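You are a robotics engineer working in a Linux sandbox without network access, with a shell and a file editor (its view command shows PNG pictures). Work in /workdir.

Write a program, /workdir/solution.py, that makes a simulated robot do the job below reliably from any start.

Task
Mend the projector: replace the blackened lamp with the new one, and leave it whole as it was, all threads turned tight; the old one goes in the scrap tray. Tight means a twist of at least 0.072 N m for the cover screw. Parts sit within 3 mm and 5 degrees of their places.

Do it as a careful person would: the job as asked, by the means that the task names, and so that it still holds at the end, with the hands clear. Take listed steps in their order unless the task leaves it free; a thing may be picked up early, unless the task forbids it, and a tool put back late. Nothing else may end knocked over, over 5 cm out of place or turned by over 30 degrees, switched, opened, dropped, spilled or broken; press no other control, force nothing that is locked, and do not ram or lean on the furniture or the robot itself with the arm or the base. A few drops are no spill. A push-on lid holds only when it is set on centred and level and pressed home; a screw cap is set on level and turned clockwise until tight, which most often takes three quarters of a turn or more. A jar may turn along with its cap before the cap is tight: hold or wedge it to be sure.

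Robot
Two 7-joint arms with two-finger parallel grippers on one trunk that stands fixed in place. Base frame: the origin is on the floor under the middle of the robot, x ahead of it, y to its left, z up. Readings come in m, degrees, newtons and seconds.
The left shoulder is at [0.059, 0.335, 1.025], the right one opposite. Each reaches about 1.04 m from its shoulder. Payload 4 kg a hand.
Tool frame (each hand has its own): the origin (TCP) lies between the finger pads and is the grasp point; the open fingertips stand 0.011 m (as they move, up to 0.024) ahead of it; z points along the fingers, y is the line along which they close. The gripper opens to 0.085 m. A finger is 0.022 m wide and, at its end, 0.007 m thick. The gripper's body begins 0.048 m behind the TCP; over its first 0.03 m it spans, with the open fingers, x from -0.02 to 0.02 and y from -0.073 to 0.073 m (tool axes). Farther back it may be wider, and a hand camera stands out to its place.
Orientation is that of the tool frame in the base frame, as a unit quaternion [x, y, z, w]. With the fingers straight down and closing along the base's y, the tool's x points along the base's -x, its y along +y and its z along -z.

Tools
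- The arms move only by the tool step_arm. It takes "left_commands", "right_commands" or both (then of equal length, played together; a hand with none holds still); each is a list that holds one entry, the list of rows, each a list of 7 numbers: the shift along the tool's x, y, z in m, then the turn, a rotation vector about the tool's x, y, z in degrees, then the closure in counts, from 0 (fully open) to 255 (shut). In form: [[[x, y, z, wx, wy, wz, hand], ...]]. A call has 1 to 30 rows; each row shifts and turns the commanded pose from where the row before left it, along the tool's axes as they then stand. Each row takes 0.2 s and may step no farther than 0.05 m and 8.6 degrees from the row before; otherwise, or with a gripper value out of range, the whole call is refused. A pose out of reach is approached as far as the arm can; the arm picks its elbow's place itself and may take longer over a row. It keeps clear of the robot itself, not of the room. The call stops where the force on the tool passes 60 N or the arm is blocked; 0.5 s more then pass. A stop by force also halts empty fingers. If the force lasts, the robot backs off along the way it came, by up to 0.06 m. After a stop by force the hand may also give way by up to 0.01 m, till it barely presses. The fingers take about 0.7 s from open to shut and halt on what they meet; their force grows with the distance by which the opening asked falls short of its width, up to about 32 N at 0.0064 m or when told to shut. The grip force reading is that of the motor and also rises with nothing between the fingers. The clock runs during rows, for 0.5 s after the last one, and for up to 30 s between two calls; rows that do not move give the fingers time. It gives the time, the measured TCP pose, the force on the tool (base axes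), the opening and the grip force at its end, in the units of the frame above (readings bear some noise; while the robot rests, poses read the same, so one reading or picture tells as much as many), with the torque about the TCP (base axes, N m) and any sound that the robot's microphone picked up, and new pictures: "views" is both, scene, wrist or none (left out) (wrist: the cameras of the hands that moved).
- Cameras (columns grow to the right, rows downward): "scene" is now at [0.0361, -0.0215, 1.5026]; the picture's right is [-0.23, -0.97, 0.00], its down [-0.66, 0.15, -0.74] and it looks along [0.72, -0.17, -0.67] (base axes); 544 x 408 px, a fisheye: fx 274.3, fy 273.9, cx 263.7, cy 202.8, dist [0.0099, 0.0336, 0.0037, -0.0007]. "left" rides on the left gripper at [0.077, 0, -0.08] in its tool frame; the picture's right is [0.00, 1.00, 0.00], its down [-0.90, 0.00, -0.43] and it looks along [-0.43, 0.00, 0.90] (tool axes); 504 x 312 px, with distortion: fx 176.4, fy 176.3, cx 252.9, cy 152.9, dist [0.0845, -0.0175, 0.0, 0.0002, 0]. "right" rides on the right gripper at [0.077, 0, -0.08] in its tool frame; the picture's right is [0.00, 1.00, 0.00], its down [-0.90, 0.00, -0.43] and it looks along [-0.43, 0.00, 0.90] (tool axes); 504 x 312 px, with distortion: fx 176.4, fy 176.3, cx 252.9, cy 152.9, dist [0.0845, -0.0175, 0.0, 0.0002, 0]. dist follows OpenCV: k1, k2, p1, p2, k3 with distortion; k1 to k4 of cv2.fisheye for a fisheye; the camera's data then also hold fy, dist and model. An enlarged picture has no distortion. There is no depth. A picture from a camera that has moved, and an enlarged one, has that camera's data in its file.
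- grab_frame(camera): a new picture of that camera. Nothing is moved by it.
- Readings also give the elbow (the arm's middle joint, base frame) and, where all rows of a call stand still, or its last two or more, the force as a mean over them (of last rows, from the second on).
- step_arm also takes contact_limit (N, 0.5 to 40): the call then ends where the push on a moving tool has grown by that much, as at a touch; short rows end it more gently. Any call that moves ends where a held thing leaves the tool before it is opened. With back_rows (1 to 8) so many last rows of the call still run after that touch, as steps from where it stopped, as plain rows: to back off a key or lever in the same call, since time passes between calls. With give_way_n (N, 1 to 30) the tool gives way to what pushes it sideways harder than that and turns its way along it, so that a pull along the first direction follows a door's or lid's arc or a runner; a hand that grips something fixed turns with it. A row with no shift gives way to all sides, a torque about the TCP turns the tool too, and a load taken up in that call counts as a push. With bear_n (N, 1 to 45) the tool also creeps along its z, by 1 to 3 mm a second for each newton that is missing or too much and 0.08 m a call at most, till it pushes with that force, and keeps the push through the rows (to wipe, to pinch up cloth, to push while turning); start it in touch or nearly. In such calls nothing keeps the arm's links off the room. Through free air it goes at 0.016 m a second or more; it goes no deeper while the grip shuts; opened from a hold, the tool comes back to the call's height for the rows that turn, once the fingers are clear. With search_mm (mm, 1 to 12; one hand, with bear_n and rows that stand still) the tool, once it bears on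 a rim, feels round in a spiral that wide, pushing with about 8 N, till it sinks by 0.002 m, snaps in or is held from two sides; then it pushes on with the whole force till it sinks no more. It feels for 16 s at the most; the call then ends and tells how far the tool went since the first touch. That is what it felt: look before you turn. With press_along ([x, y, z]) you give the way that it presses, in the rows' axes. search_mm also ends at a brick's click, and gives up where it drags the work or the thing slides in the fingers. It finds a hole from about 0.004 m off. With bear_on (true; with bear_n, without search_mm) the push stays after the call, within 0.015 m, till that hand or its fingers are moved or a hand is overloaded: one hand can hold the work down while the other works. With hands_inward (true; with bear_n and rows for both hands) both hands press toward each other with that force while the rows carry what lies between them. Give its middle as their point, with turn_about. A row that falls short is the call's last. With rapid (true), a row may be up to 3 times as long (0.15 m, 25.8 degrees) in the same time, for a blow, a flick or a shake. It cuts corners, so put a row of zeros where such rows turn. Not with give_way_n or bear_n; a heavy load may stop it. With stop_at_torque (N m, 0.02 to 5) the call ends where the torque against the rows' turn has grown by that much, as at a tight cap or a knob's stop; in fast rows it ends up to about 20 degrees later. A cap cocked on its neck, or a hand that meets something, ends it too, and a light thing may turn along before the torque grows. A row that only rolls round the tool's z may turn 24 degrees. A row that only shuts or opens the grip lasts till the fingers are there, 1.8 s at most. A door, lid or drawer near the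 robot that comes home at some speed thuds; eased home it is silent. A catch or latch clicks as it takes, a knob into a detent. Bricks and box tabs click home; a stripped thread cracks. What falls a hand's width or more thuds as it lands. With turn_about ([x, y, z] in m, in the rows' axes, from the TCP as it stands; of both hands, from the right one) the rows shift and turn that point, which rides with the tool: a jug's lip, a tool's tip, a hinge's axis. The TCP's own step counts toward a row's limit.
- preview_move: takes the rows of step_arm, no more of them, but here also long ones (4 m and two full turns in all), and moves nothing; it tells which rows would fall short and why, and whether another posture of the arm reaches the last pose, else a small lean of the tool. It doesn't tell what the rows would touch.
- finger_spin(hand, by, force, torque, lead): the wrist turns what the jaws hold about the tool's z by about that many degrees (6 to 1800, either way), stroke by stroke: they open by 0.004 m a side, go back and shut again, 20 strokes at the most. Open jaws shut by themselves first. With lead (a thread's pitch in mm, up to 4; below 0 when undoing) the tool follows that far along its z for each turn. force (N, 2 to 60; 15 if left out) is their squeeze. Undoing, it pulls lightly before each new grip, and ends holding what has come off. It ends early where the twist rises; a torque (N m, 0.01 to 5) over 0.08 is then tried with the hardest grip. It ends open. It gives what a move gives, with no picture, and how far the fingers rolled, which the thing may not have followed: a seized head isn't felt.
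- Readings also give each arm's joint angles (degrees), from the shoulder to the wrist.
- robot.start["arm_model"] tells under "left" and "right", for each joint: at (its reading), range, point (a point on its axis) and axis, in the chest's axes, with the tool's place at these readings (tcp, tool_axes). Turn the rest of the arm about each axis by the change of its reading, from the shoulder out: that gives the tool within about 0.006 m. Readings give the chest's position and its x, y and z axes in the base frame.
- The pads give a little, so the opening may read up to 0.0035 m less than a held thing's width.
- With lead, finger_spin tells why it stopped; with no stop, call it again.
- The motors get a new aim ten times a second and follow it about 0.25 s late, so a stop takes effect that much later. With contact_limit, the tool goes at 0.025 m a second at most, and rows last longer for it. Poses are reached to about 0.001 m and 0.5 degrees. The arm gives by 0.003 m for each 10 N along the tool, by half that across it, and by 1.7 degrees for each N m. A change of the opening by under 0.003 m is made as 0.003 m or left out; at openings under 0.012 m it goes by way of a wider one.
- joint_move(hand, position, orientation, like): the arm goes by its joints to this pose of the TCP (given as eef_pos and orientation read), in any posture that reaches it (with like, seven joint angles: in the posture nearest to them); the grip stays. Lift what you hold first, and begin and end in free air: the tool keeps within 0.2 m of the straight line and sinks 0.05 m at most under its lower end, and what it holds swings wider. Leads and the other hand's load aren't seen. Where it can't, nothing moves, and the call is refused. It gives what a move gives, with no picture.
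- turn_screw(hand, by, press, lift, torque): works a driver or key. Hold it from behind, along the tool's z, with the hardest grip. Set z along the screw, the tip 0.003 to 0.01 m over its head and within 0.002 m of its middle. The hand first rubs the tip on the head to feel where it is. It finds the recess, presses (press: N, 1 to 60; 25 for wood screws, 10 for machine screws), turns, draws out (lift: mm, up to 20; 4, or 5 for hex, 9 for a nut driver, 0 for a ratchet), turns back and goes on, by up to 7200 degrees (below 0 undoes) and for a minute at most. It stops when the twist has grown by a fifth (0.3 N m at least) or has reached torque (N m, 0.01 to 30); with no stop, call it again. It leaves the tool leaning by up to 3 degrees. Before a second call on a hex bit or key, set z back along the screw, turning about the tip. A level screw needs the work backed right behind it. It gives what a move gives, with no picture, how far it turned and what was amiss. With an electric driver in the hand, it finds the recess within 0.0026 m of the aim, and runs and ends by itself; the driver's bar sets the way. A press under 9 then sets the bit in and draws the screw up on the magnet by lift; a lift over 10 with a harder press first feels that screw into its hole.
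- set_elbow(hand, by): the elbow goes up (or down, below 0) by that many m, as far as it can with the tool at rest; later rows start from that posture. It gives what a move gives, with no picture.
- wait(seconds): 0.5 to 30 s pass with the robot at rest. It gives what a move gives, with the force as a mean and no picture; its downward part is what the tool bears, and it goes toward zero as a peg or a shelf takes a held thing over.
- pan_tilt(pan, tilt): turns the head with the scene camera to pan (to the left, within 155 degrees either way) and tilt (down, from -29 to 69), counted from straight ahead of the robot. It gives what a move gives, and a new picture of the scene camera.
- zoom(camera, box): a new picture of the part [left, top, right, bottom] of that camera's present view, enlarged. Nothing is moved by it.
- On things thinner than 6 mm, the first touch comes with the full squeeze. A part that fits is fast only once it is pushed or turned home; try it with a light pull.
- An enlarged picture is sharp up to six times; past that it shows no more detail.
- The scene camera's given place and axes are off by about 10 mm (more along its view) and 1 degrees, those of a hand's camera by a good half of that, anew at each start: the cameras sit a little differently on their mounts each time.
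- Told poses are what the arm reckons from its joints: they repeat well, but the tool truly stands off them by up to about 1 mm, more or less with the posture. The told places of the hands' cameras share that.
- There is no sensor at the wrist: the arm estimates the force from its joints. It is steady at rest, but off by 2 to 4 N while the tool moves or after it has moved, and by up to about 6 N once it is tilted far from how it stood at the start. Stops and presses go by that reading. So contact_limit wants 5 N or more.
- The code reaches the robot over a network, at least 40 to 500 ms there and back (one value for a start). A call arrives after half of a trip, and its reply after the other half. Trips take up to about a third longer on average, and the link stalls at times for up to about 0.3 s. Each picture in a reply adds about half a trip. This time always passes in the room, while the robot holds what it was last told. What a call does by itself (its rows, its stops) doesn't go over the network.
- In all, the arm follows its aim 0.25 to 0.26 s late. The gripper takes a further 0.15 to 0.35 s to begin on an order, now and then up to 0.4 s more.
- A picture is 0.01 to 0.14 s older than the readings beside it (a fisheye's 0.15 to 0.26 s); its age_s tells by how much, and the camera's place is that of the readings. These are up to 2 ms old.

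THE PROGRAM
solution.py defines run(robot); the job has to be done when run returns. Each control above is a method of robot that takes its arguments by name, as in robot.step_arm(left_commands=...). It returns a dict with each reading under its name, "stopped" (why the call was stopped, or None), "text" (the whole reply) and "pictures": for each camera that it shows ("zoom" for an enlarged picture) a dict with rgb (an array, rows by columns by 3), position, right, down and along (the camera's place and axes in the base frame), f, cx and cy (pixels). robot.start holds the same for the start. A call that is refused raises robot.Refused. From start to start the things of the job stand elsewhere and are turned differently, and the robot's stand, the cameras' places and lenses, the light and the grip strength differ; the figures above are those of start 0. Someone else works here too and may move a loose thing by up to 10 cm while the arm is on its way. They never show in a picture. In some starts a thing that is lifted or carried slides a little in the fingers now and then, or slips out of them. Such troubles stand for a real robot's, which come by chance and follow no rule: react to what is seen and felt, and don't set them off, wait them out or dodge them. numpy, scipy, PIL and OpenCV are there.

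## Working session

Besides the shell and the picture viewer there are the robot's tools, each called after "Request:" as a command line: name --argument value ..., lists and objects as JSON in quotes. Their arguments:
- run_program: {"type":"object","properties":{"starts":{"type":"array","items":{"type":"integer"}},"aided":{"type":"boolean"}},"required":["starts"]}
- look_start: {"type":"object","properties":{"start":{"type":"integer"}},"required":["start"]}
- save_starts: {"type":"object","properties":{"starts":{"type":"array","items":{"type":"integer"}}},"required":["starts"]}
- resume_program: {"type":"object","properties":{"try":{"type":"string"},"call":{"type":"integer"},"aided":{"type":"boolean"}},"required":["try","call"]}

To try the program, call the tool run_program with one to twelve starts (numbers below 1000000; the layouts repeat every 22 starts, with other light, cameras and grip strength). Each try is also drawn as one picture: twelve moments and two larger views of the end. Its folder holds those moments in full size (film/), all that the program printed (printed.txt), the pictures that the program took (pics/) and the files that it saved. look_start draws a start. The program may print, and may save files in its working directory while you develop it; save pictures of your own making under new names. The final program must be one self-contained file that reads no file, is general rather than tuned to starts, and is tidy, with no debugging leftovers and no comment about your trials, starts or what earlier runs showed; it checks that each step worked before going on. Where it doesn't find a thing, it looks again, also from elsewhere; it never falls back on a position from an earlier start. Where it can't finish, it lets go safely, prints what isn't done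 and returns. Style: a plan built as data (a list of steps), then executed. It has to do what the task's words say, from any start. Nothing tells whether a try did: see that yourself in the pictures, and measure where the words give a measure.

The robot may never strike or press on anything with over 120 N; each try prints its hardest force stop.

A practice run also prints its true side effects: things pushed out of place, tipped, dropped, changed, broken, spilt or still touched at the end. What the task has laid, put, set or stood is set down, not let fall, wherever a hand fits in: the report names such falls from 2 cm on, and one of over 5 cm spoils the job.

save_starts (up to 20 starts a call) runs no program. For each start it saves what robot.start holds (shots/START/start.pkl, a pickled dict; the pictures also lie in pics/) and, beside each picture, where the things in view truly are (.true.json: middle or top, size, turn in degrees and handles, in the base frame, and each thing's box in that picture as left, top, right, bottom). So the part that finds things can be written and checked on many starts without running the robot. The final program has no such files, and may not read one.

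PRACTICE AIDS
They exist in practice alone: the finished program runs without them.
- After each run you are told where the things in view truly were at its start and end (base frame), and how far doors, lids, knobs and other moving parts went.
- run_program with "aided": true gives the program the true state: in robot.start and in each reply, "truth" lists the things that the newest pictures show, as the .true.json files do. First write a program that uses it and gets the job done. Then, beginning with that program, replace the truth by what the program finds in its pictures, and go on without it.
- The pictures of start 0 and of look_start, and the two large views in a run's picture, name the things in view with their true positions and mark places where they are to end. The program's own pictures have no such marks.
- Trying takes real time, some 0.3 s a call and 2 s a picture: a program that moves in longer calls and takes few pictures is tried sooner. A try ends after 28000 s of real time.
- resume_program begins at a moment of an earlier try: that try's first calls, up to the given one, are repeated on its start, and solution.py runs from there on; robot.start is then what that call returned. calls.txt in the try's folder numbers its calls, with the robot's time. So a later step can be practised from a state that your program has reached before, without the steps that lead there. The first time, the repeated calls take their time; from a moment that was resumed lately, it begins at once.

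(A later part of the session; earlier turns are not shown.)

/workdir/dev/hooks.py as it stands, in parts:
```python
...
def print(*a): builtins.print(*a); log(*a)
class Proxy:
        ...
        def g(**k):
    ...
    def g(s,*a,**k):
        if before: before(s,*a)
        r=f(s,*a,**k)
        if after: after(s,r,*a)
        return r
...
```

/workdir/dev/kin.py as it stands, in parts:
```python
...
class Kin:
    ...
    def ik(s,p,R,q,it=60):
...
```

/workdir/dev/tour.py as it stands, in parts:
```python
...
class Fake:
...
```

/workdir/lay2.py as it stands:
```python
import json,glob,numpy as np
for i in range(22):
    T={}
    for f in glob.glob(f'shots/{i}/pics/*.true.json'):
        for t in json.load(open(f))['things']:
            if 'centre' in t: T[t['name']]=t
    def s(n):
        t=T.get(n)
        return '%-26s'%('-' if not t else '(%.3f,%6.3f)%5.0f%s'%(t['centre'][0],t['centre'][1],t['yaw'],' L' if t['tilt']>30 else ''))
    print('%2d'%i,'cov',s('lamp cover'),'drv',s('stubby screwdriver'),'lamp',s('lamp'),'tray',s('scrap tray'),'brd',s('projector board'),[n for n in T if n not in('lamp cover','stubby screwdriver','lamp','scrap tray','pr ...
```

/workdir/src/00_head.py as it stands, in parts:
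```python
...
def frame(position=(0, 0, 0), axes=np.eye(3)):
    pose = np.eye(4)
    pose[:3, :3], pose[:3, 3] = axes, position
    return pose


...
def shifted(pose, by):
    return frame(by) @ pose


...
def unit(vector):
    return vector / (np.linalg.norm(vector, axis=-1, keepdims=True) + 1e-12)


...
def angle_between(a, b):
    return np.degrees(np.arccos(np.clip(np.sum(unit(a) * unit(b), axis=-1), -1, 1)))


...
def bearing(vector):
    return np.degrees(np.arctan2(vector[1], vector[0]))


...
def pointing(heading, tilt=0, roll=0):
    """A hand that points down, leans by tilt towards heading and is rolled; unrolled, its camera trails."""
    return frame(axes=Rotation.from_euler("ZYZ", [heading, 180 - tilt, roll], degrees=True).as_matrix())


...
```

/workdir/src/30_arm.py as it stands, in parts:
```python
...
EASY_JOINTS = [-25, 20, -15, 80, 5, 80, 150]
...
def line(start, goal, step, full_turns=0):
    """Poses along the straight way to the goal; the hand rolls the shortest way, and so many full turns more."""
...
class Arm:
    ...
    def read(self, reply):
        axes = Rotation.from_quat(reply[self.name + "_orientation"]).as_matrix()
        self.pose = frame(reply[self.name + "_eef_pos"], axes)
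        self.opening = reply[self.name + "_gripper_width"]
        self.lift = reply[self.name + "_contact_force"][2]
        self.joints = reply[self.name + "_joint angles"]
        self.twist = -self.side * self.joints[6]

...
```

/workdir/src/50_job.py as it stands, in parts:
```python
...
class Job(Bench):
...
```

```bash
cd /workdir; for s in 6 13; do echo == $s; grep -E "swings|TRIAL|TROUBLE|bear_n|JOINT|ELBOW" runs/042_start$s/log.txt | sed -E 's/  +/ /g' | cut -c1-230 | head -40; done
```

```text
== 6
 138 c94 ELBOW [17.5, 50.2, 52.6, 82.3, -21.0, 60.7, -71.5] [-0.2, 42.3, 17.5, 81.4, 9.2, 58.5, -94.8] None
 189 c123 swings right 0 radial 32 [[41.0, 107.0, 42.0, 55.0], [-7.0, 107.0, 42.0, 55.0]] w 0.0356 tilt 80
 197 c127 swings right 0 radial 32 [[41.0, 107.0, 42.0, 55.0], [-7.0, 107.0, 42.0, 55.0]] w 0.0356 tilt 80
 209 c137 right 3 {'bear_n': 4.8} [0.6583, 0.0349, 0.9637] F [1.0, 1.0, 4.4] T -0.2 w 0.0356 g 44.6 j [19, 46, -6, 115, -160, 60, -1] 
 214 c138 right 23 {'bear_n': 4.8} [0.6705, 0.0285, 0.9618] F [-1.9, -1.2, 4.1] T -0.32 w 0.0356 g 44.1 j [3, 67, -4, 56, -77, 85, -56] 
 220 c143 TRIAL (0, 0) 0 1 None -116.0 turned None
 220 c145 swings right 1 radial 37 [[46.0, 106.0, 46.0, 52.0], [7.0, 106.0, 43.0, 55.0]] w 0.0356 tilt 79
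 226 c148 swings right 1 radial 37 [[46.0, 106.0, 46.0, 52.0], [7.0, 106.0, 42.0, 55.0]] w 0.0351 tilt 79
 239 c155 right 28 {'bear_n': 6.9} [0.6662, 0.1133, 0.962] F [2.0, 0.3, 5.9] T -0.15 w 0.0349 g 41.1 j [37, 49, 11, 106, -160, 56, -16] 
 244 c156 right 21 {'bear_n': 6.9} [0.6758, 0.1113, 0.961] F [-0.4, -0.7, 5.1] T 0.04 w 0.0349 g 41.3 j [16, 69, 10, 50, -91, 85, -61] 
 250 c161 TRIAL (0, 0) 1 1 -116.0 -85.0 turned 31.0
 250 c164 swings right 0 radial 32 [[-7.0, 107.0, 62.0, -55.0], [41.0, 107.0, 62.0, -22.0]] w 0.0349 tilt 81
 256 c167 swings right 0 radial 32 [[-7.0, 107.0, 62.0, -55.0], [41.0, 107.0, 62.0, -22.0]] w 0.0349 tilt 81
 272 c177 right 28 {'bear_n': 3.1} [0.6639, 0.0341, 0.9628] F [1.6, 1.6, 2.3] T -0.16 w 0.0349 g 40.8 j [12, 52, 2, 102, -123, 67, -22] 
 276 c178 right 23 {'bear_n': 3.1} [0.6379, 0.065, 0.9488] F [3.3, 9.4, 13.9] T -1.06 w 0.034 g 0.0 j [41, 54, 13, 117, -177, 79, -5] stopped in row 15 (right hand): the force on the tool passed its limit heard: thud | stops so fa
 282 c182 TRIAL (1.5, 0) 1 TROUBLE the screwdriver slipped out of the fingers
 log('TRIAL',e,r,'TROUBLE',t); job.recover(); arm=job.take_driver()
== 13
 9 c2 JOINT_MOVE [-21.5, 18.4, -17.0, 82.7, 5.3, 79.6, 149.5]
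 201 c124 swings right 0 radial 30 [[-6.0, 96.0, -6.0, 53.0], [-6.0, 21.0, -6.0, 27.0]] w 0.0355 tilt 74
 217 c129 swings right 0 radial 30 [[-6.0, 96.0, -6.0, 53.0], [-6.0, 21.0, -6.0, 27.0]] w 0.0355 tilt 74
 229 c139 right 3 {'bear_n': 5.5} [0.722, 0.0529, 0.9636] F [3.6, 2.3, 3.9] T -0.05 w 0.0355 g 28.3 j [80, 70, 65, 85, 50, 12, 62] 
 234 c140 right 22 {'bear_n': 5.5} [0.7255, 0.0396, 0.9632] F [1.0, 0.1, 3.2] T 0.16 w 0.0355 g 29.1 j [60, 88, 94, 100, 19, -88, 86] 
 241 c145 TRIAL (0, 0) 0 1 None -42.0 turned None
 241 c148 swings right 1 radial 35 [[44.0, 101.0, 81.0, 20.0], [5.0, 101.0, 81.0, 20.0]] w 0.0355 tilt 73
 self.read(self.robot.joint_move(hand=self.name, position=goal[:3, 3].tolist(), like=EASY_JOINTS,
```

```bash
cd /workdir; python3 lay2.py 2>/dev/null | head -30; cat dev/tour.py | head -60; cat dev/off.py | head -40
```

```text
 0 cov (0.646,-0.004)  -82        drv (0.673,-0.190)  -84        lamp (0.787,-0.163)  168        tray (0.707, 0.282)  -72        brd (0.675,-0.250)  -84        []
 1 cov (0.562, 0.389)  -62        drv (0.755, 0.325)  -50        lamp (0.819, 0.433)  -78        tray (0.437, 0.664)  -56        brd -                          []
 2 cov (0.611, 0.091)  -76        drv -                          lamp (0.843,-0.049)  -90 L      tray (0.671, 0.380) -122        brd -                          []
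 3 cov (0.628,-0.013) -117        drv -                          lamp (0.842,-0.182)  -92        tray -                          brd -                          []
 4 cov (0.645,-0.013)  -86        drv (0.723,-0.200)  -84        lamp (0.822,-0.138)   -8        tray -                          brd -                          []
 5 cov (0.639,-0.025) -100        drv (0.705,-0.190)  -91        lamp (0.803,-0.198)  113        tray -                          brd (0.699,-0.250)  -91        []
 6 cov (0.670, 0.084) -116        drv (0.682,-0.105)  -87        lamp (0.730,-0.056)   50        tray -                          brd (0.680,-0.166)  -87        []
 7 cov (0.640,-0.013)  -69        drv (0.684,-0.193)  -86        lamp (0.799,-0.164)   41        tray -                          brd -                          []
 8 cov (0.586, 0.004)  -78        drv (0.649,-0.183)  -84        lamp (0.712,-0.168)   93        tray -                          brd (0.650,-0.243)  -84        []
 9 cov (0.583, 0.077) -107        drv (0.670,-0.095)  -90        lamp (0.808,-0.055)  116        tray (0.689, 0.415)  -80        brd (0.665,-0.155)  -90        []
10 cov (0.565, 0.386)  -45        drv -                          lamp (0.841, 0.478)  145 L      tray (0.480, 0.657)  -41        brd -                          []
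11 cov (0.668, 0.029) -100        drv -                          lamp (0.764,-0.151)   42        tray (0.688, 0.319) -112        brd -                          []
12 cov (0.595,-0.019) -105        drv (0.676,-0.213)  -84        lamp (0.743,-0.150)   43        tray -                          brd (0.677,-0.273)  -84        []
13 cov (0.714, 0.083)  -77        drv (0.655,-0.092)  -89        lamp (0.594,-0.044)   70        tray -                          brd (0.651,-0.152)  -89        []
14 cov (0.638,-0.027)  -89        drv (0.728,-0.212)  -91        lamp (0.808,-0.183)  -91        tray -                          brd -                          []
15 cov (0.564, 0.014)  -92        drv (0.668,-0.162)  -87        lamp (0.778,-0.141)   48        tray (0.722, 0.260) -107        brd (0.665,-0.222)  -87        []
16 cov (0.603, 0.412)  -31        drv -                          lamp (0.675, 0.317) -106        tray (0.431, 0.690)  -32        brd -                          []
17 cov (0.647,-0.021) -113        drv -                          lamp (0.728,-0.159)   39        tray (0.675, 0.271) -102        brd -                          []
18 cov (0.600, 0.086)  -79        drv -                          lamp (0.833,-0.030)   93 L      tray (0.681, 0.392) -110        brd -                          []
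19 cov (0.577,-0.026) -111        drv -                          lamp (0.824,-0.186)    0        tray -                          brd -                          []
20 cov (0.705,-0.118)  -78        drv (0.672,-0.315)  -95        lamp (0.837,-0.314)  -97 L      tray (0.676, 0.170) -100        brd (0.661,-0.374)  -95        []
21 cov (0.698, 0.078)  -99        drv (0.663,-0.094)  -86        lamp (0.715,-0.073)   23        tray (0.680, 0.396) -121        brd (0.662,-0.154)  -86        []
exec(open('/workdir/dev/off.py').read())
exec(compile(open('/workdir/src/40_bench.py').read(),'b','exec')); exec(compile(open('/workdir/src/50_job.py').read(),'j','exec'))
class Fake:
    start=pickle.load(open('/workdir/shots/0/start.pkl','rb'))
def load_tour(f):
    T=pickle.load(open(f,'rb'))
    for t in T:
        vs=[]
        for d in t['views']:
            v=View(d['pic'],d['hand'],inverse(d['hand'])@d['camera']); v.raw=d['pic']['rgb']; v.in_the_way=[(fingers(0.085),v.hand)]; vs.append(v)
        t['views']=vs
    truth={}
    for t in T: truth.update(t['truth'])
    return T,truth
def true_proj(truth):
    c=truth['lamp cover'][0]; return frame([*c['centre'][:2],.8072])@turn(c['yaw']*Z)
def load_snap(f):
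    import io
    job=Job(Fake); PARTS=['projector','leaflet','tray','driver','new_lamp','old_lamp','shield','cover']
    class U(pickle.Unpickler):
        def persistent_load(s,n): return Fake if n=='robot' else job.arms[int(n[3])] if n.startswith('arm') else getattr(job,n)
    d=U(open(f,'rb')).load(); vars(job).update(d['job']); job.head.mount=d['head']
    for s,v in zip(job.screws,d['screws']): vars(s).update(v)
    for a,v in zip(job.arms,d['arms']): vars(a).update(v)
    for n,v in d['parts'].items(): vars(getattr(job,n)).update(v)
    return job
import sys,glob,pickle,time
for f in sorted(glob.glob('/workdir/src/[0123]*.py')): exec(compile(open(f).read(),f,'exec'))
from PIL import Image
np.set_printoptions(precision=4,suppress=True,linewidth=160)
def LV(f):
    d=pickle.load(open(f,'rb')); v=View(d['pic'],d['hand'],inverse(d['hand'])@d['camera']); v.raw=d['pic']['rgb']; v.pose=d['pose']; v.truth=d['truth']; v.name=f.split('runs/')[1][:-4]; v.in_the_way=[(fingers(0.085),v.hand)]; return v
def draw(v,shapes,pose,k=1):
    im=cv2.resize(v.raw,None,fx=k,fy=k,interpolation=cv2.INTER_CUBIC)
    for t,_,px,n in outline(v,shapes,pose,5):
        for u in px:
            if abs(u)<3000: cv2.circle(im,(int(round((u.real+.5)*k-.5)),int(round((u.imag+.5)*k-.5))),0 if k==1 else 1,(0,255,0),-1)
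    return im
def crop(v,im,pose,mid,r,k):
    c=(v.project(apply(pose,mid))+.5)*k; r=int(r); im=cv2.copyMakeBorder(im,r,r,r,r,cv2.BORDER_CONSTANT); return im[int(c.imag):int(c.imag)+2*r,int(c.real):int(c.real)+2*r]
def mont(ims,n,name='m'):
    h=max(i.shape[0] for i in ims); w=max(i.shape[1] for i in ims); M=np.zeros((h*((len(ims)+n-1)//n),w*n,3),np.uint8)
    for i,im in enumerate(ims): M[h*(i//n):h*(i//n)+im.shape[0],w*(i%n):w*(i%n)+im.shape[1]]=im
    Image.fromarray(M).save(f'/workdir/pics/{name}.png')
def true_lamp(v,name='lamp'):
    t=v.truth.get(name)
    if not t: return None
    t=t[0]
    if t['tilt']<10: return frame(np.array(t['centre'])-.0285*Z)
def tune(make,g,views,poses,slack,steps=(.6,.3,.15)):
    g=np.array(g,float)
    def sc(g,poses):
        t=0
        for v,P in zip(views,poses):
            for tint,_,px,n in outline(v,make(g),P,2):
                ok=v.shows(px,2); s=agreement(pick_up_pixels(v.slope(tint,1.2),px),n,tint)[ok]; t+=np.sqrt(np.maximum(s,0)).mean()*ok.sum()**.5 if ok.any() else 0
        return t
    for st in steps:
        poses=[fit([v],make(g),P,slack).pose for v,P in zip(views,poses)]; b=sc(g,poses)
        for _ in range(3):
          for i in range(len(g)):
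            for d in(st,-st):
                h=g.copy(); h[i]+=d; s=sc(h,poses)
                if s>b: b,g=s,h; break
    return g,poses
```

```bash
cd /workdir; cat > dev/z1.py <<'EOF'
exec(open('/workdir/dev/tour.py').read())
Rot=Rotation
exec(open('/workdir/dev/kin.py').read())
K={h:Kin(Fake.start,h) for h in('left','right')}
print(K['right'].lo,K['right'].hi)
def fk(h,q):
    p,R,P,A=K[h].fk(np.array(q,float)); return frame(p[0],R[0]),P[0]
def follow(h,q,poses):
    out=[]
    for P in poses:
        q,e=K[h].ik(P[:3,3],P[:3,:3],q,8); out.append((q[0].round(0),e[0]))
    return out
def test(h,q0,q1):
    a,Pa=fk(h,q0); b,Pb=fk(h,q1); print(q0,'head %.0f tilt %.0f'%(bearing(a[:3,2]),angle_between(a[:3,2],-Z)),Pa[3],'->','head %.0f'%bearing(b[:3,2]),Pb[3])
    r=follow(h,q0,line(a,b,0.002)); print('  model',r[-1],'\n  real ',q1)
if __name__=='__main__':
  test('right',[80,70,65,85,50,12,62],[60,88,94,100,19,-88,86])
  test('right',[19,46,-6,115,-160,60,-1],[3,67,-4,56,-77,85,-56])
  test('right',[37,49,11,106,-160,56,-16],[16,69,10,50,-91,85,-61])
EOF
python3 dev/z1.py; grep -hE "bear_n" runs/042_start{20,5,1,16,2,18}/log.txt | sed -E 's/.*(left|right) ([0-9]+) .* j (\[[^]]*\]).*/\1 \2 \3/' | head -90 | paste - - 
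```

```text
[-175. -126. -175.    2. -175. -117. -175.] [175. 126. 175. 145. 175. 117. 175.]
[80, 70, 65, 85, 50, 12, 62] head -7 tilt 74 [0.1379 0.0598 1.163 ] -> head 47 [0.2809 0.0284 1.0329]
  model (array([ 60.,  89.,  95., 100.,  18., -88.,  85.]), np.float64(8.31361814301032e-12)) 
  real  [60, 88, 94, 100, 19, -88, 86]
[19, 46, -6, 115, -160, 60, -1] head 42 tilt 79 [ 0.3476 -0.2366  1.3173] -> head 97 [ 0.447  -0.315   1.1894]
  model (array([  2.,  67.,  -8.,  56., -74.,  83., -56.]), np.float64(9.656647043865234e-09)) 
  real  [3, 67, -4, 56, -77, 85, -56]
[37, 49, 11, 106, -160, 56, -16] head 45 tilt 78 [ 0.3176 -0.1427  1.2996] -> head 97 [ 0.4396 -0.2267  1.1743]
  model (array([ 15.,  69.,   9.,  50., -90.,  84., -61.]), np.float64(1.712886211411335e-08)) 
  real  [16, 69, 10, 50, -91, 85, -61]
right 3 [19, 39, -17, 104, 113, 48, 47]	right 23 [-38, 58, -63, 100, 177, 1, 63]
right 28 [53, 38, 19, 105, 101, 35, 39]	right 23 [-32, 54, -61, 109, 176, 13, 56]
right 28 [-40, 61, -65, 99, -43, 2, -73]	right 23 [-11, 66, -75, 106, -46, -87, -110]
right 28 [-36, 61, -72, 105, -60, -11, -59]	right 23 [-2, 65, -76, 105, -54, -92, -111]
right 3 [-13, 49, -18, 112, -114, 59, -12]	right 22 [-6, 78, -13, 32, -60, 105, -67]
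right 28 [-4, 48, -22, 113, -127, 53, -6]	right 23 [0, 75, -15, 36, -58, 98, -67]
right 28 [-6, 76, -16, 34, -54, 102, -67]	right 22 [-17, 48, -25, 111, -112, 50, -13]
right 28 [-2, 70, -20, 46, -52, 89, -67]	right 23 [-6, 45, -27, 114, -133, 43, -4]
right 3 [-4, 42, -20, 122, -148, 52, 2]	right 23 [-12, 63, -17, 63, -59, 81, -58]
right 3 [20, 40, -3, 123, -160, 56, -4]	right 22 [1, 57, -3, 74, -75, 78, -50]
right 28 [-9, 45, -13, 108, -106, 55, -24]	right 23 [85, 64, 72, 124, -176, 38, -66]
right 28 [5, 54, 2, 81, -82, 76, -47]	right 19 [24, 40, 2, 122, -159, 56, -7]
right 3 [4, 38, -8, 122, -142, 51, -10]	right 23 [-6, 61, -7, 62, -63, 85, -57]
right 3 [-3, 45, -16, 103, -101, 47, -32]	right 20 [3, 74, -11, 32, -56, 100, -70]
left 3 [-26, 50, 11, 73, -57, 96, -46]	left 23 [-20, 26, 13, 126, -102, 54, -33]
left 28 [-34, 48, 10, 78, -52, 99, -39]	left 23 [-33, 25, 14, 130, -92, 62, -30]
left 28 [-24, 27, 9, 126, -103, 56, -30]	left 23 [-29, 52, 6, 70, -55, 97, -48]
left 28 [-36, 26, 12, 130, -91, 63, -28]	left 23 [-36, 49, 7, 76, -50, 100, -40]
left 3 [-31, 40, 7, 95, -66, 78, -44]	left 23 [-9, 22, 9, 138, -146, 44, -15]
left 3 [-39, 55, -4, 65, -42, 104, -44]	left 23 [-48, 30, 0, 122, -79, 64, -30]
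left 28 [-30, 26, -3, 133, -120, 48, -20]	left 23 [-36, 48, -2, 81, -55, 86, -48]
left 28 [-46, 31, 2, 120, -78, 66, -31]	left 23 [-38, 56, -2, 63, -43, 106, -43]
left 3 [-34, 52, -3, 70, -51, 94, -49]	left 23 [-34, 28, -3, 126, -104, 52, -26]
left 3 [-36, 61, -5, 52, -39, 115, -44]	left 23 [-48, 36, 0, 112, -70, 72, -34]
left 3 [-24, 47, 24, 94, -85, 88, -41]	left 21 [0, 33, 24, 135, -150, 60, -20]
left 28 [43, 34, 32, 138, 125, 48, 0]	left 23 [38, 53, 28, 82, 42, 79, 53]
left 28 [4, 34, 30, 136, -150, 64, -22]	left 22 [-23, 50, 26, 89, -84, 94, -41]
left 28 [46, 56, 42, 84, 33, 72, 61]	left 23 [54, 39, 49, 140, 137, 40, -13]
left 3 [-38, 52, -1, 78, -64, 84, -48]	left 23 [-25, 32, -2, 131, -141, 53, -10]
left 3 [-48, 50, -7, 88, -58, 85, -41]	left 22 [-44, 33, -8, 140, -126, 62, -3]
left 28 [-38, 35, -11, 126, -125, 52, -12]	left 23 [-41, 58, -8, 67, -56, 89, -53]
left 28 [-46, 33, -7, 136, -115, 61, -8]	left 23 [-46, 53, -6, 80, -55, 91, -42]
left 3 [-36, 69, -8, 40, -52, 108, -60]	left 23 [-44, 40, -11, 114, -97, 56, -27]
left 3 [-42, 61, -8, 60, -46, 105, -48]	left 23 [-52, 37, -8, 122, -89, 62, -23]
left 3 [-2, 55, 0, 65, -62, 85, -59]	left 23 [10, 32, -1, 120, -133, 41, -23]
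left 28 [-11, 52, -4, 76, -58, 86, -51]	left 23 [-5, 30, -6, 131, -129, 51, -14]
left 28 [-5, 45, -4, 92, -77, 63, -49]	left 16 [-1, 71, -4, 31, -55, 106, -69]
left 28 [-1, 31, -2, 133, -131, 55, -13]	left 23 [-10, 52, -2, 77, -61, 87, -49]
left 3 [-3, 54, -4, 66, -59, 82, -60]	left 23 [10, 32, -3, 120, -138, 39, -19]
left 3 [-11, 55, -8, 68, -52, 89, -54]	left 23 [-11, 31, -11, 126, -116, 47, -20]
left 28 [17, 32, 5, 122, -142, 43, -19]	left 23 [-1, 53, 2, 71, -66, 81, -56]
left 28 [-1, 30, 2, 128, -118, 53, -22]	left 23 [-7, 53, 1, 71, -59, 92, -50]
left 3 [0, 64, 0, 46, -58, 98, -62]	left 23 [2, 35, -3, 113, -110, 46, -32]
left 3 [-6, 64, -4, 48, -50, 106, -56]	left 23 [-12, 35, -5, 114, -91, 56, -33]
```

```bash
cd /workdir; cp -r src src_old3; cat > dev/z2.py <<'EOF'
exec(open('/workdir/dev/z1.py').read().split("if __name__")[0])
job=Job(Fake); arm=job.arms[1]; k=K['right']
def over(d,r,head,tilt,lift=0):
    p=arm.shoulder*[1,1,0]+d*np.array([np.cos(np.radians(r)),np.sin(np.radians(r)),0])+(0.961+lift)*Z
    return shifted(pointing(r+head,tilt),p)
def swivel(q):
    p,R,P,A=k.fk(q); s=arm.shoulder; w=p-0.3095*R[:,:,2]; u=unit(w-s); e=P[:,3]-s; up=unit(Z-u*u[:,2:]); left=np.cross(up,u)
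    return np.degrees(np.arctan2((e*left).sum(1),(e*up).sum(1)))
def solutions(P,n=3000):
    rng=np.random.default_rng(0); q=rng.uniform(k.lo,k.hi,(n,7)); q[:,1]=abs(q[:,1]); q[:,[0,2]]*=0.6
    q,e=k.ik(P[:3,3],P[:3,:3],q,40); q=q[(e<1e-4)&(q[:,1]>0)&(abs(q[:,0])<120)]; return q,swivel(q)
def ranges(q,d,r,h0,tilt):
    out=[]
    for sgn in(-1,1):
        alive=np.ones(len(q),bool); end=np.full(len(q),h0*1.); c=q.copy()
        for h in np.arange(h0+3*sgn,sgn*125,3*sgn):
            P=over(d,r,h,tilt); n,e=k.ik(P[:3,3],P[:3,:3],c,4)
            ok=(e<1e-3)&(np.minimum(n-k.lo,k.hi-n).min(1)>6)&(abs(n-c).max(1)<15)&(k.fk(n)[2][:,3,2]>0.95)
            alive&=ok; end[alive]=h; c=n
        out.append(end)
    return np.array(out).T
if __name__=='__main__':
  for d,r in((0.52,5),(0.66,30),(0.77,30)):
    for tilt in(60,80):
        print('d',d,'tilt',tilt)
        for h0 in(0,):
            q,s=solutions(over(d,r,h0,tilt),1500)
            for br in(1,-1):
                row=[]
                for sw in(-90,-75,-60,-45,-30,30,45,60,75,90):
                    c=np.where(q[:,5]*br>0,abs(s-sw),99); i=c.argmin()
                    row.append('%d:%s'%(sw,ranges(q[i:i+1],d,r,h0,tilt)[0].astype(int).tolist()) if c[i]<5 else '%d:-'%sw)
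                print('  j6',br,' '.join(row))
EOF
python3 dev/z2.py
```

```text
[-175. -126. -175.    2. -175. -117. -175.] [175. 126. 175. 145. 175. 117. 175.]
d 0.52 tilt 60
  j6 1 -90:[0, 0] -75:[0, 33] -60:[0, 87] -45:[0, 0] -30:[0, 0] 30:- 45:- 60:- 75:- 90:-
  j6 -1 -90:[0, 0] -75:[0, 0] -60:[0, 0] -45:[0, 0] -30:[0, 0] 30:- 45:- 60:- 75:- 90:-
d 0.52 tilt 80Traceback (most recent call last):
  File "/workdir/dev/z2.py", line 31, in <module>
    c=np.where(q[:,5]*br>0,abs(s-sw),99); i=c.argmin()
                                            ~~~~~~~~^^
ValueError: attempt to get argmin of an empty sequence
```

```bash
cd /workdir; cat > dev/z3.py <<'EOF'
exec(open('/workdir/dev/z2.py').read().split("if __name__=='__main__':\n  for d")[0])
for d,r in((0.6,30),(0.68,30),(0.77,30)):
    for tilt in(60,70,80):
        print('d',d,'tilt',tilt)
        for h0 in(0,):
            q,s=solutions(over(d,r,h0,tilt),1500)
            if not len(q): continue
            for br in(1,-1):
                row=[]
                for sw in(-90,-75,-60,-45,-30,30,45,60,75,90):
                    c=np.where(q[:,5]*br>0,abs(s-sw),99); i=c.argmin()
                    row.append('%d:%s'%(sw,ranges(q[i:i+1],d,r,h0,tilt)[0].astype(int).tolist()) if c[i]<5 else '%d:-'%sw)
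                print('  j6',br,' '.join(row))
EOF
python3 dev/z3.py
```

```text
[-175. -126. -175.    2. -175. -117. -175.] [175. 126. 175. 145. 175. 117. 175.]
d 0.6 tilt 60
  j6 1 -90:[-24, 36] -75:[-39, 30] -60:[-60, 99] -45:[-78, 51] -30:[-90, 12] 30:[-18, 84] 45:[-66, 72] 60:[-105, 54] 75:[-30, 36] 90:[-36, 24]
  j6 -1 -90:[-24, 99] -75:[-42, 30] -60:[-60, 102] -45:[-78, 102] -30:[-90, 102] 30:[-102, 84] 45:[-105, 72] 60:[-105, 54] 75:[-30, 36] 90:[-99, 24]
d 0.6 tilt 70
  j6 1 -90:[-18, 99] -75:[-24, 78] -60:[-36, 18] -45:[-57, 6] -30:[-78, 0] 30:[-3, 72] 45:[-9, 54] 60:[-27, 33] 75:[-90, 21] 90:[-102, 15]
  j6 -1 -90:[-15, 99] -75:[-24, 102] -60:[-36, 102] -45:[-60, 102] -30:[-78, 99] 30:[-99, 72] 45:[-102, 51] 60:[-102, 33] 75:[-102, 21] 90:[-102, 15]
d 0.6 tilt 80
  j6 1 -90:- -75:- -60:- -45:- -30:- 30:- 45:- 60:[0, 18] 75:[0, 12] 90:[0, 0]
  j6 -1 -90:[-12, 99] -75:[-15, 99] -60:[-18, 99] -45:[-27, 45] -30:[-51, 27] 30:[-30, 48] 45:[-51, 24] 60:[-99, 18] 75:[-99, 12] 90:[-99, 12]
d 0.68 tilt 60
  j6 1 -90:[-39, 33] -75:[-54, 27] -60:[-72, 87] -45:[-84, 78] -30:[-87, 21] 30:[-27, 87] 45:[-81, 78] 60:[-87, 66] 75:[-27, 51] 90:[-33, 36]
  j6 -1 -90:[-39, 87] -75:[-54, 27] -60:[-72, 87] -45:[-84, 87] -30:[-87, 87] 30:[-87, 87] 45:[-87, 78] 60:[-87, 66] 75:[-27, 48] 90:[-87, 33]
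d 0.68 tilt 70
  j6 1 -90:[-30, 87] -75:[-39, 87] -60:[-54, 27] -45:[-72, 6] -30:[-84, 0] 30:[-3, 81] 45:[-12, 69] 60:[-48, 48] 75:[-87, 36] 90:[-87, 27]
  j6 -1 -90:[-30, 87] -75:[-39, 87] -60:[-54, 87] -45:[-75, 87] -30:[-84, 87] 30:[-87, 81] 45:[-87, 66] 60:[-87, 51] 75:[-87, 36] 90:[-87, 27]
d 0.68 tilt 80
  j6 1 -90:- -75:- -60:- -45:- -30:- 30:- 45:[0, 42] 60:[0, 33] 75:[0, 27] 90:[-78, 0]
  j6 -1 -90:[-24, 87] -75:[-27, 87] -60:[-36, 87] -45:[-51, 48] -30:[-72, 27] 30:[-30, 69] 45:[-57, 48] 60:[-87, 33] 75:[-87, 27] 90:[-87, 24]
d 0.77 tilt 60
  j6 1 -90:[-69, 27] -75:[-69, 27] -60:[-69, 18] -45:[-69, 69] -30:[-69, 69] 30:[-69, 69] 45:[-69, 69] 60:[-18, 69] 75:[-27, 69] 90:[-27, 69]
  j6 -1 -90:[-69, 69] -75:[-69, 69] -60:[-69, 18] -45:[-69, 69] -30:[-69, 69] 30:[-69, 69] 45:[-69, 69] 60:[-18, 69] 75:[-69, 69] 90:[-69, 69]
d 0.77 tilt 70
  j6 1 -90:[-69, 27] -75:[-69, 69] -60:[-69, 57] -45:[-69, 12] -30:[-69, 3] 30:[-6, 69] 45:[-18, 69] 60:[-69, 69] 75:[-69, 69] 90:[-27, 69]
  j6 -1 -90:[-69, 69] -75:[-69, 69] -60:[-69, 69] -45:[-69, 69] -30:[-69, 69] 30:[-69, 69] 45:[-69, 69] 60:[-69, 69] 75:[-69, 69] 90:[-27, 69]
d 0.77 tilt 80
  j6 1 -90:[0, 0] -75:[0, 0] -60:- -45:- -30:- 30:- 45:[0, 69] 60:[0, 69] 75:[0, 69] 90:[-69, 3]
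  j6 -1 -90:[-51, 69] -75:[-69, 69] -60:[-69, 69] -45:[-69, 69] -30:[-69, 24] 30:[-30, 69] 45:[-69, 69] 60:[-69, 69] 75:[-69, 69] 90:[-69, 48]
```

```bash
cd /workdir; cat > dev/z4.py <<'EOF'
exec(open('/workdir/dev/z2.py').read().split("if __name__=='__main__':\n  for d")[0])
rest=shifted(pointing(-35),(0.49,-0.4,1.05))
q0,e=k.ik(rest[:3,3],rest[:3,:3],np.array(EASY_JOINTS,float)); q0=q0[0]; print('rest',q0.round(0))
for name,d,r,h,tilt,sw,br in(('out',0.52,15,55,35,0,1),('in',0.52,15,-55,35,0,1),('elbow',0.56,20,0,35,-60,-1),('elbow',0.6,20,0,50,-60,-1),('elbow',0.56,20,-15,35,-60,-1)):
    P=over(d,r,h,tilt,0.1); q,s=solutions(P,1500); c=np.where(q[:,5]*br>0,abs(s-sw),99); g=q[c.argmin()]
    print(name,g.round(0),c.min())
    p,R,Pt,A=k.fk(np.linspace(q0,g,7))
    for i in range(7): print('   ',p[i].round(2),'tilt %.0f'%angle_between(R[i][:,2],-Z),'elbow',Pt[i,3].round(2))
print({a:(b if not isinstance(b,dict) else b.keys()) for a,b in Fake.start['arm_model'].items()}); print(Fake.start['arm_model']['left'])
EOF
python3 dev/z4.py
```

```text
[-175. -126. -175.    2. -175. -117. -175.] [175. 126. 175. 145. 175. 117. 175.]
rest [-22.  19. -17.  84.   6.  78. 149.]
out [ -4.  20.   1.  89. -38.  66. -90.] 0.07249009992891159
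    [ 0.49 -0.4   1.05] tilt 0 elbow [ 0.18 -0.38  1.42]
    [ 0.5  -0.36  1.04] tilt 6 elbow [ 0.19 -0.38  1.42]
    [ 0.51 -0.32  1.04] tilt 12 elbow [ 0.19 -0.37  1.42]
    [ 0.52 -0.29  1.04] tilt 18 elbow [ 0.2  -0.37  1.42]
    [ 0.53 -0.26  1.05] tilt 24 elbow [ 0.2  -0.36  1.42]
    [ 0.55 -0.23  1.05] tilt 30 elbow [ 0.2  -0.35  1.42]
    [ 0.56 -0.2   1.06] tilt 35 elbow [ 0.2  -0.35  1.42]
in [35. 20.  2. 90. 37. 64. 92.] 0.015941508191103997
    [ 0.49 -0.4   1.05] tilt 0 elbow [ 0.18 -0.38  1.42]
    [ 0.5  -0.38  1.04] tilt 6 elbow [ 0.19 -0.36  1.42]
    [ 0.52 -0.35  1.04] tilt 12 elbow [ 0.2  -0.34  1.42]
    [ 0.53 -0.32  1.04] tilt 18 elbow [ 0.2  -0.32  1.42]
    [ 0.54 -0.29  1.04] tilt 24 elbow [ 0.2  -0.3   1.42]
    [ 0.55 -0.25  1.05] tilt 29 elbow [ 0.19 -0.27  1.42]
    [ 0.56 -0.2   1.06] tilt 35 elbow [ 0.18 -0.25  1.42]
elbow [ -32.   45.  -94.   99. -108.  -64.  -54.] 0.8331632309353196
    [ 0.49 -0.4   1.05] tilt 0 elbow [ 0.18 -0.38  1.42]
    [ 0.6  -0.23  1.06] tilt 29 elbow [ 0.21 -0.4   1.41]
    [ 0.67 -0.11  1.12] tilt 55 elbow [ 0.23 -0.42  1.4 ]
    [ 0.72 -0.07  1.18] tilt 70 elbow [ 0.25 -0.43  1.39]
    [ 0.73 -0.09  1.19] tilt 71 elbow [ 0.27 -0.45  1.37]
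    [ 0.69 -0.12  1.13] tilt 57 elbow [ 0.28 -0.47  1.35]
    [ 0.59 -0.14  1.06] tilt 35 elbow [ 0.3  -0.49  1.33]
elbow [-33.  48. -93. 109. -83. -56. -73.] 0.6985704575113729
    [ 0.49 -0.4   1.05] tilt 0 elbow [ 0.18 -0.38  1.42]
    [ 0.58 -0.25  1.03] tilt 25 elbow [ 0.21 -0.4   1.41]
    [ 0.64 -0.13  1.06] tilt 47 elbow [ 0.24 -0.42  1.4 ]
    [ 0.67 -0.07  1.11] tilt 62 elbow [ 0.26 -0.44  1.38]
    [ 0.69 -0.06  1.13] tilt 68 elbow [ 0.28 -0.46  1.36]
    [ 0.68 -0.09  1.11] tilt 63 elbow [ 0.3  -0.49  1.33]
    [ 0.62 -0.13  1.06] tilt 50 elbow [ 0.31 -0.51  1.31]
elbow [ -24.   45.  -93.   97. -102.  -75.  -74.] 0.6462642724784615
    [ 0.49 -0.4   1.05] tilt 0 elbow [ 0.18 -0.38  1.42]
    [ 0.61 -0.23  1.06] tilt 30 elbow [ 0.21 -0.4   1.41]
    [ 0.68 -0.1   1.13] tilt 56 elbow [ 0.23 -0.41  1.4 ]
    [ 0.72 -0.06  1.19] tilt 71 elbow [ 0.26 -0.42  1.38]
    [ 0.74 -0.07  1.19] tilt 72 elbow [ 0.28 -0.44  1.37]
    [ 0.69 -0.11  1.13] tilt 57 elbow [ 0.3  -0.45  1.35]
    [ 0.59 -0.14  1.06] tilt 35 elbow [ 0.32 -0.46  1.33]
{'left': dict_keys(['at', 'range', 'point', 'axis', 'slides', 'tcp', 'tool_axes']), 'right': dict_keys(['at', 'range', 'point', 'axis', 'slides', 'tcp', 'tool_axes'])}
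{'at': [-12.52, 21.29, -35.29, 82.82, 12.2, 79.58, 156.92], 'range': [[-175.0, 175.0], [-126.0, 126.0], [-175.0, 175.0], [2.0, 145.0], [-175.0, 175.0], [-117.0, 117.0], [-175.0, 175.0]], 'point': [[0.06, 0.33, -0.1284], [0.0588, 0.3352, 0.0], [0.132, 0.358, 0.196], [0.2043, 0.3688, 0.3934], [0.3908, 0.2824, 0.3577], [0.4866, 0.2414, 0.3389], [0.4869, 0.2407, 0.1715]], 'axis': [[0.0, 0.0, -1.0], [-0.2168, 0.9762, 0.0], [0.3544, 0.0787, 0.9318], [0.3486, 0.9135, -0.2098], [0.9052, -0.3862, -0.1775], [0.3921, 0.9199, -0.0019], [0.0024, -0.003, -1.0]], 'slides': [False, False, False, False, False, False, False], 'tcp': [0.4873, 0.2403, 0.0294], 'tool_axes': [[-1.0, 0.0001, -0.0024], [0.0001, 1.0, -0.0031], [0.0024, -0.003, -1.0]]}
```

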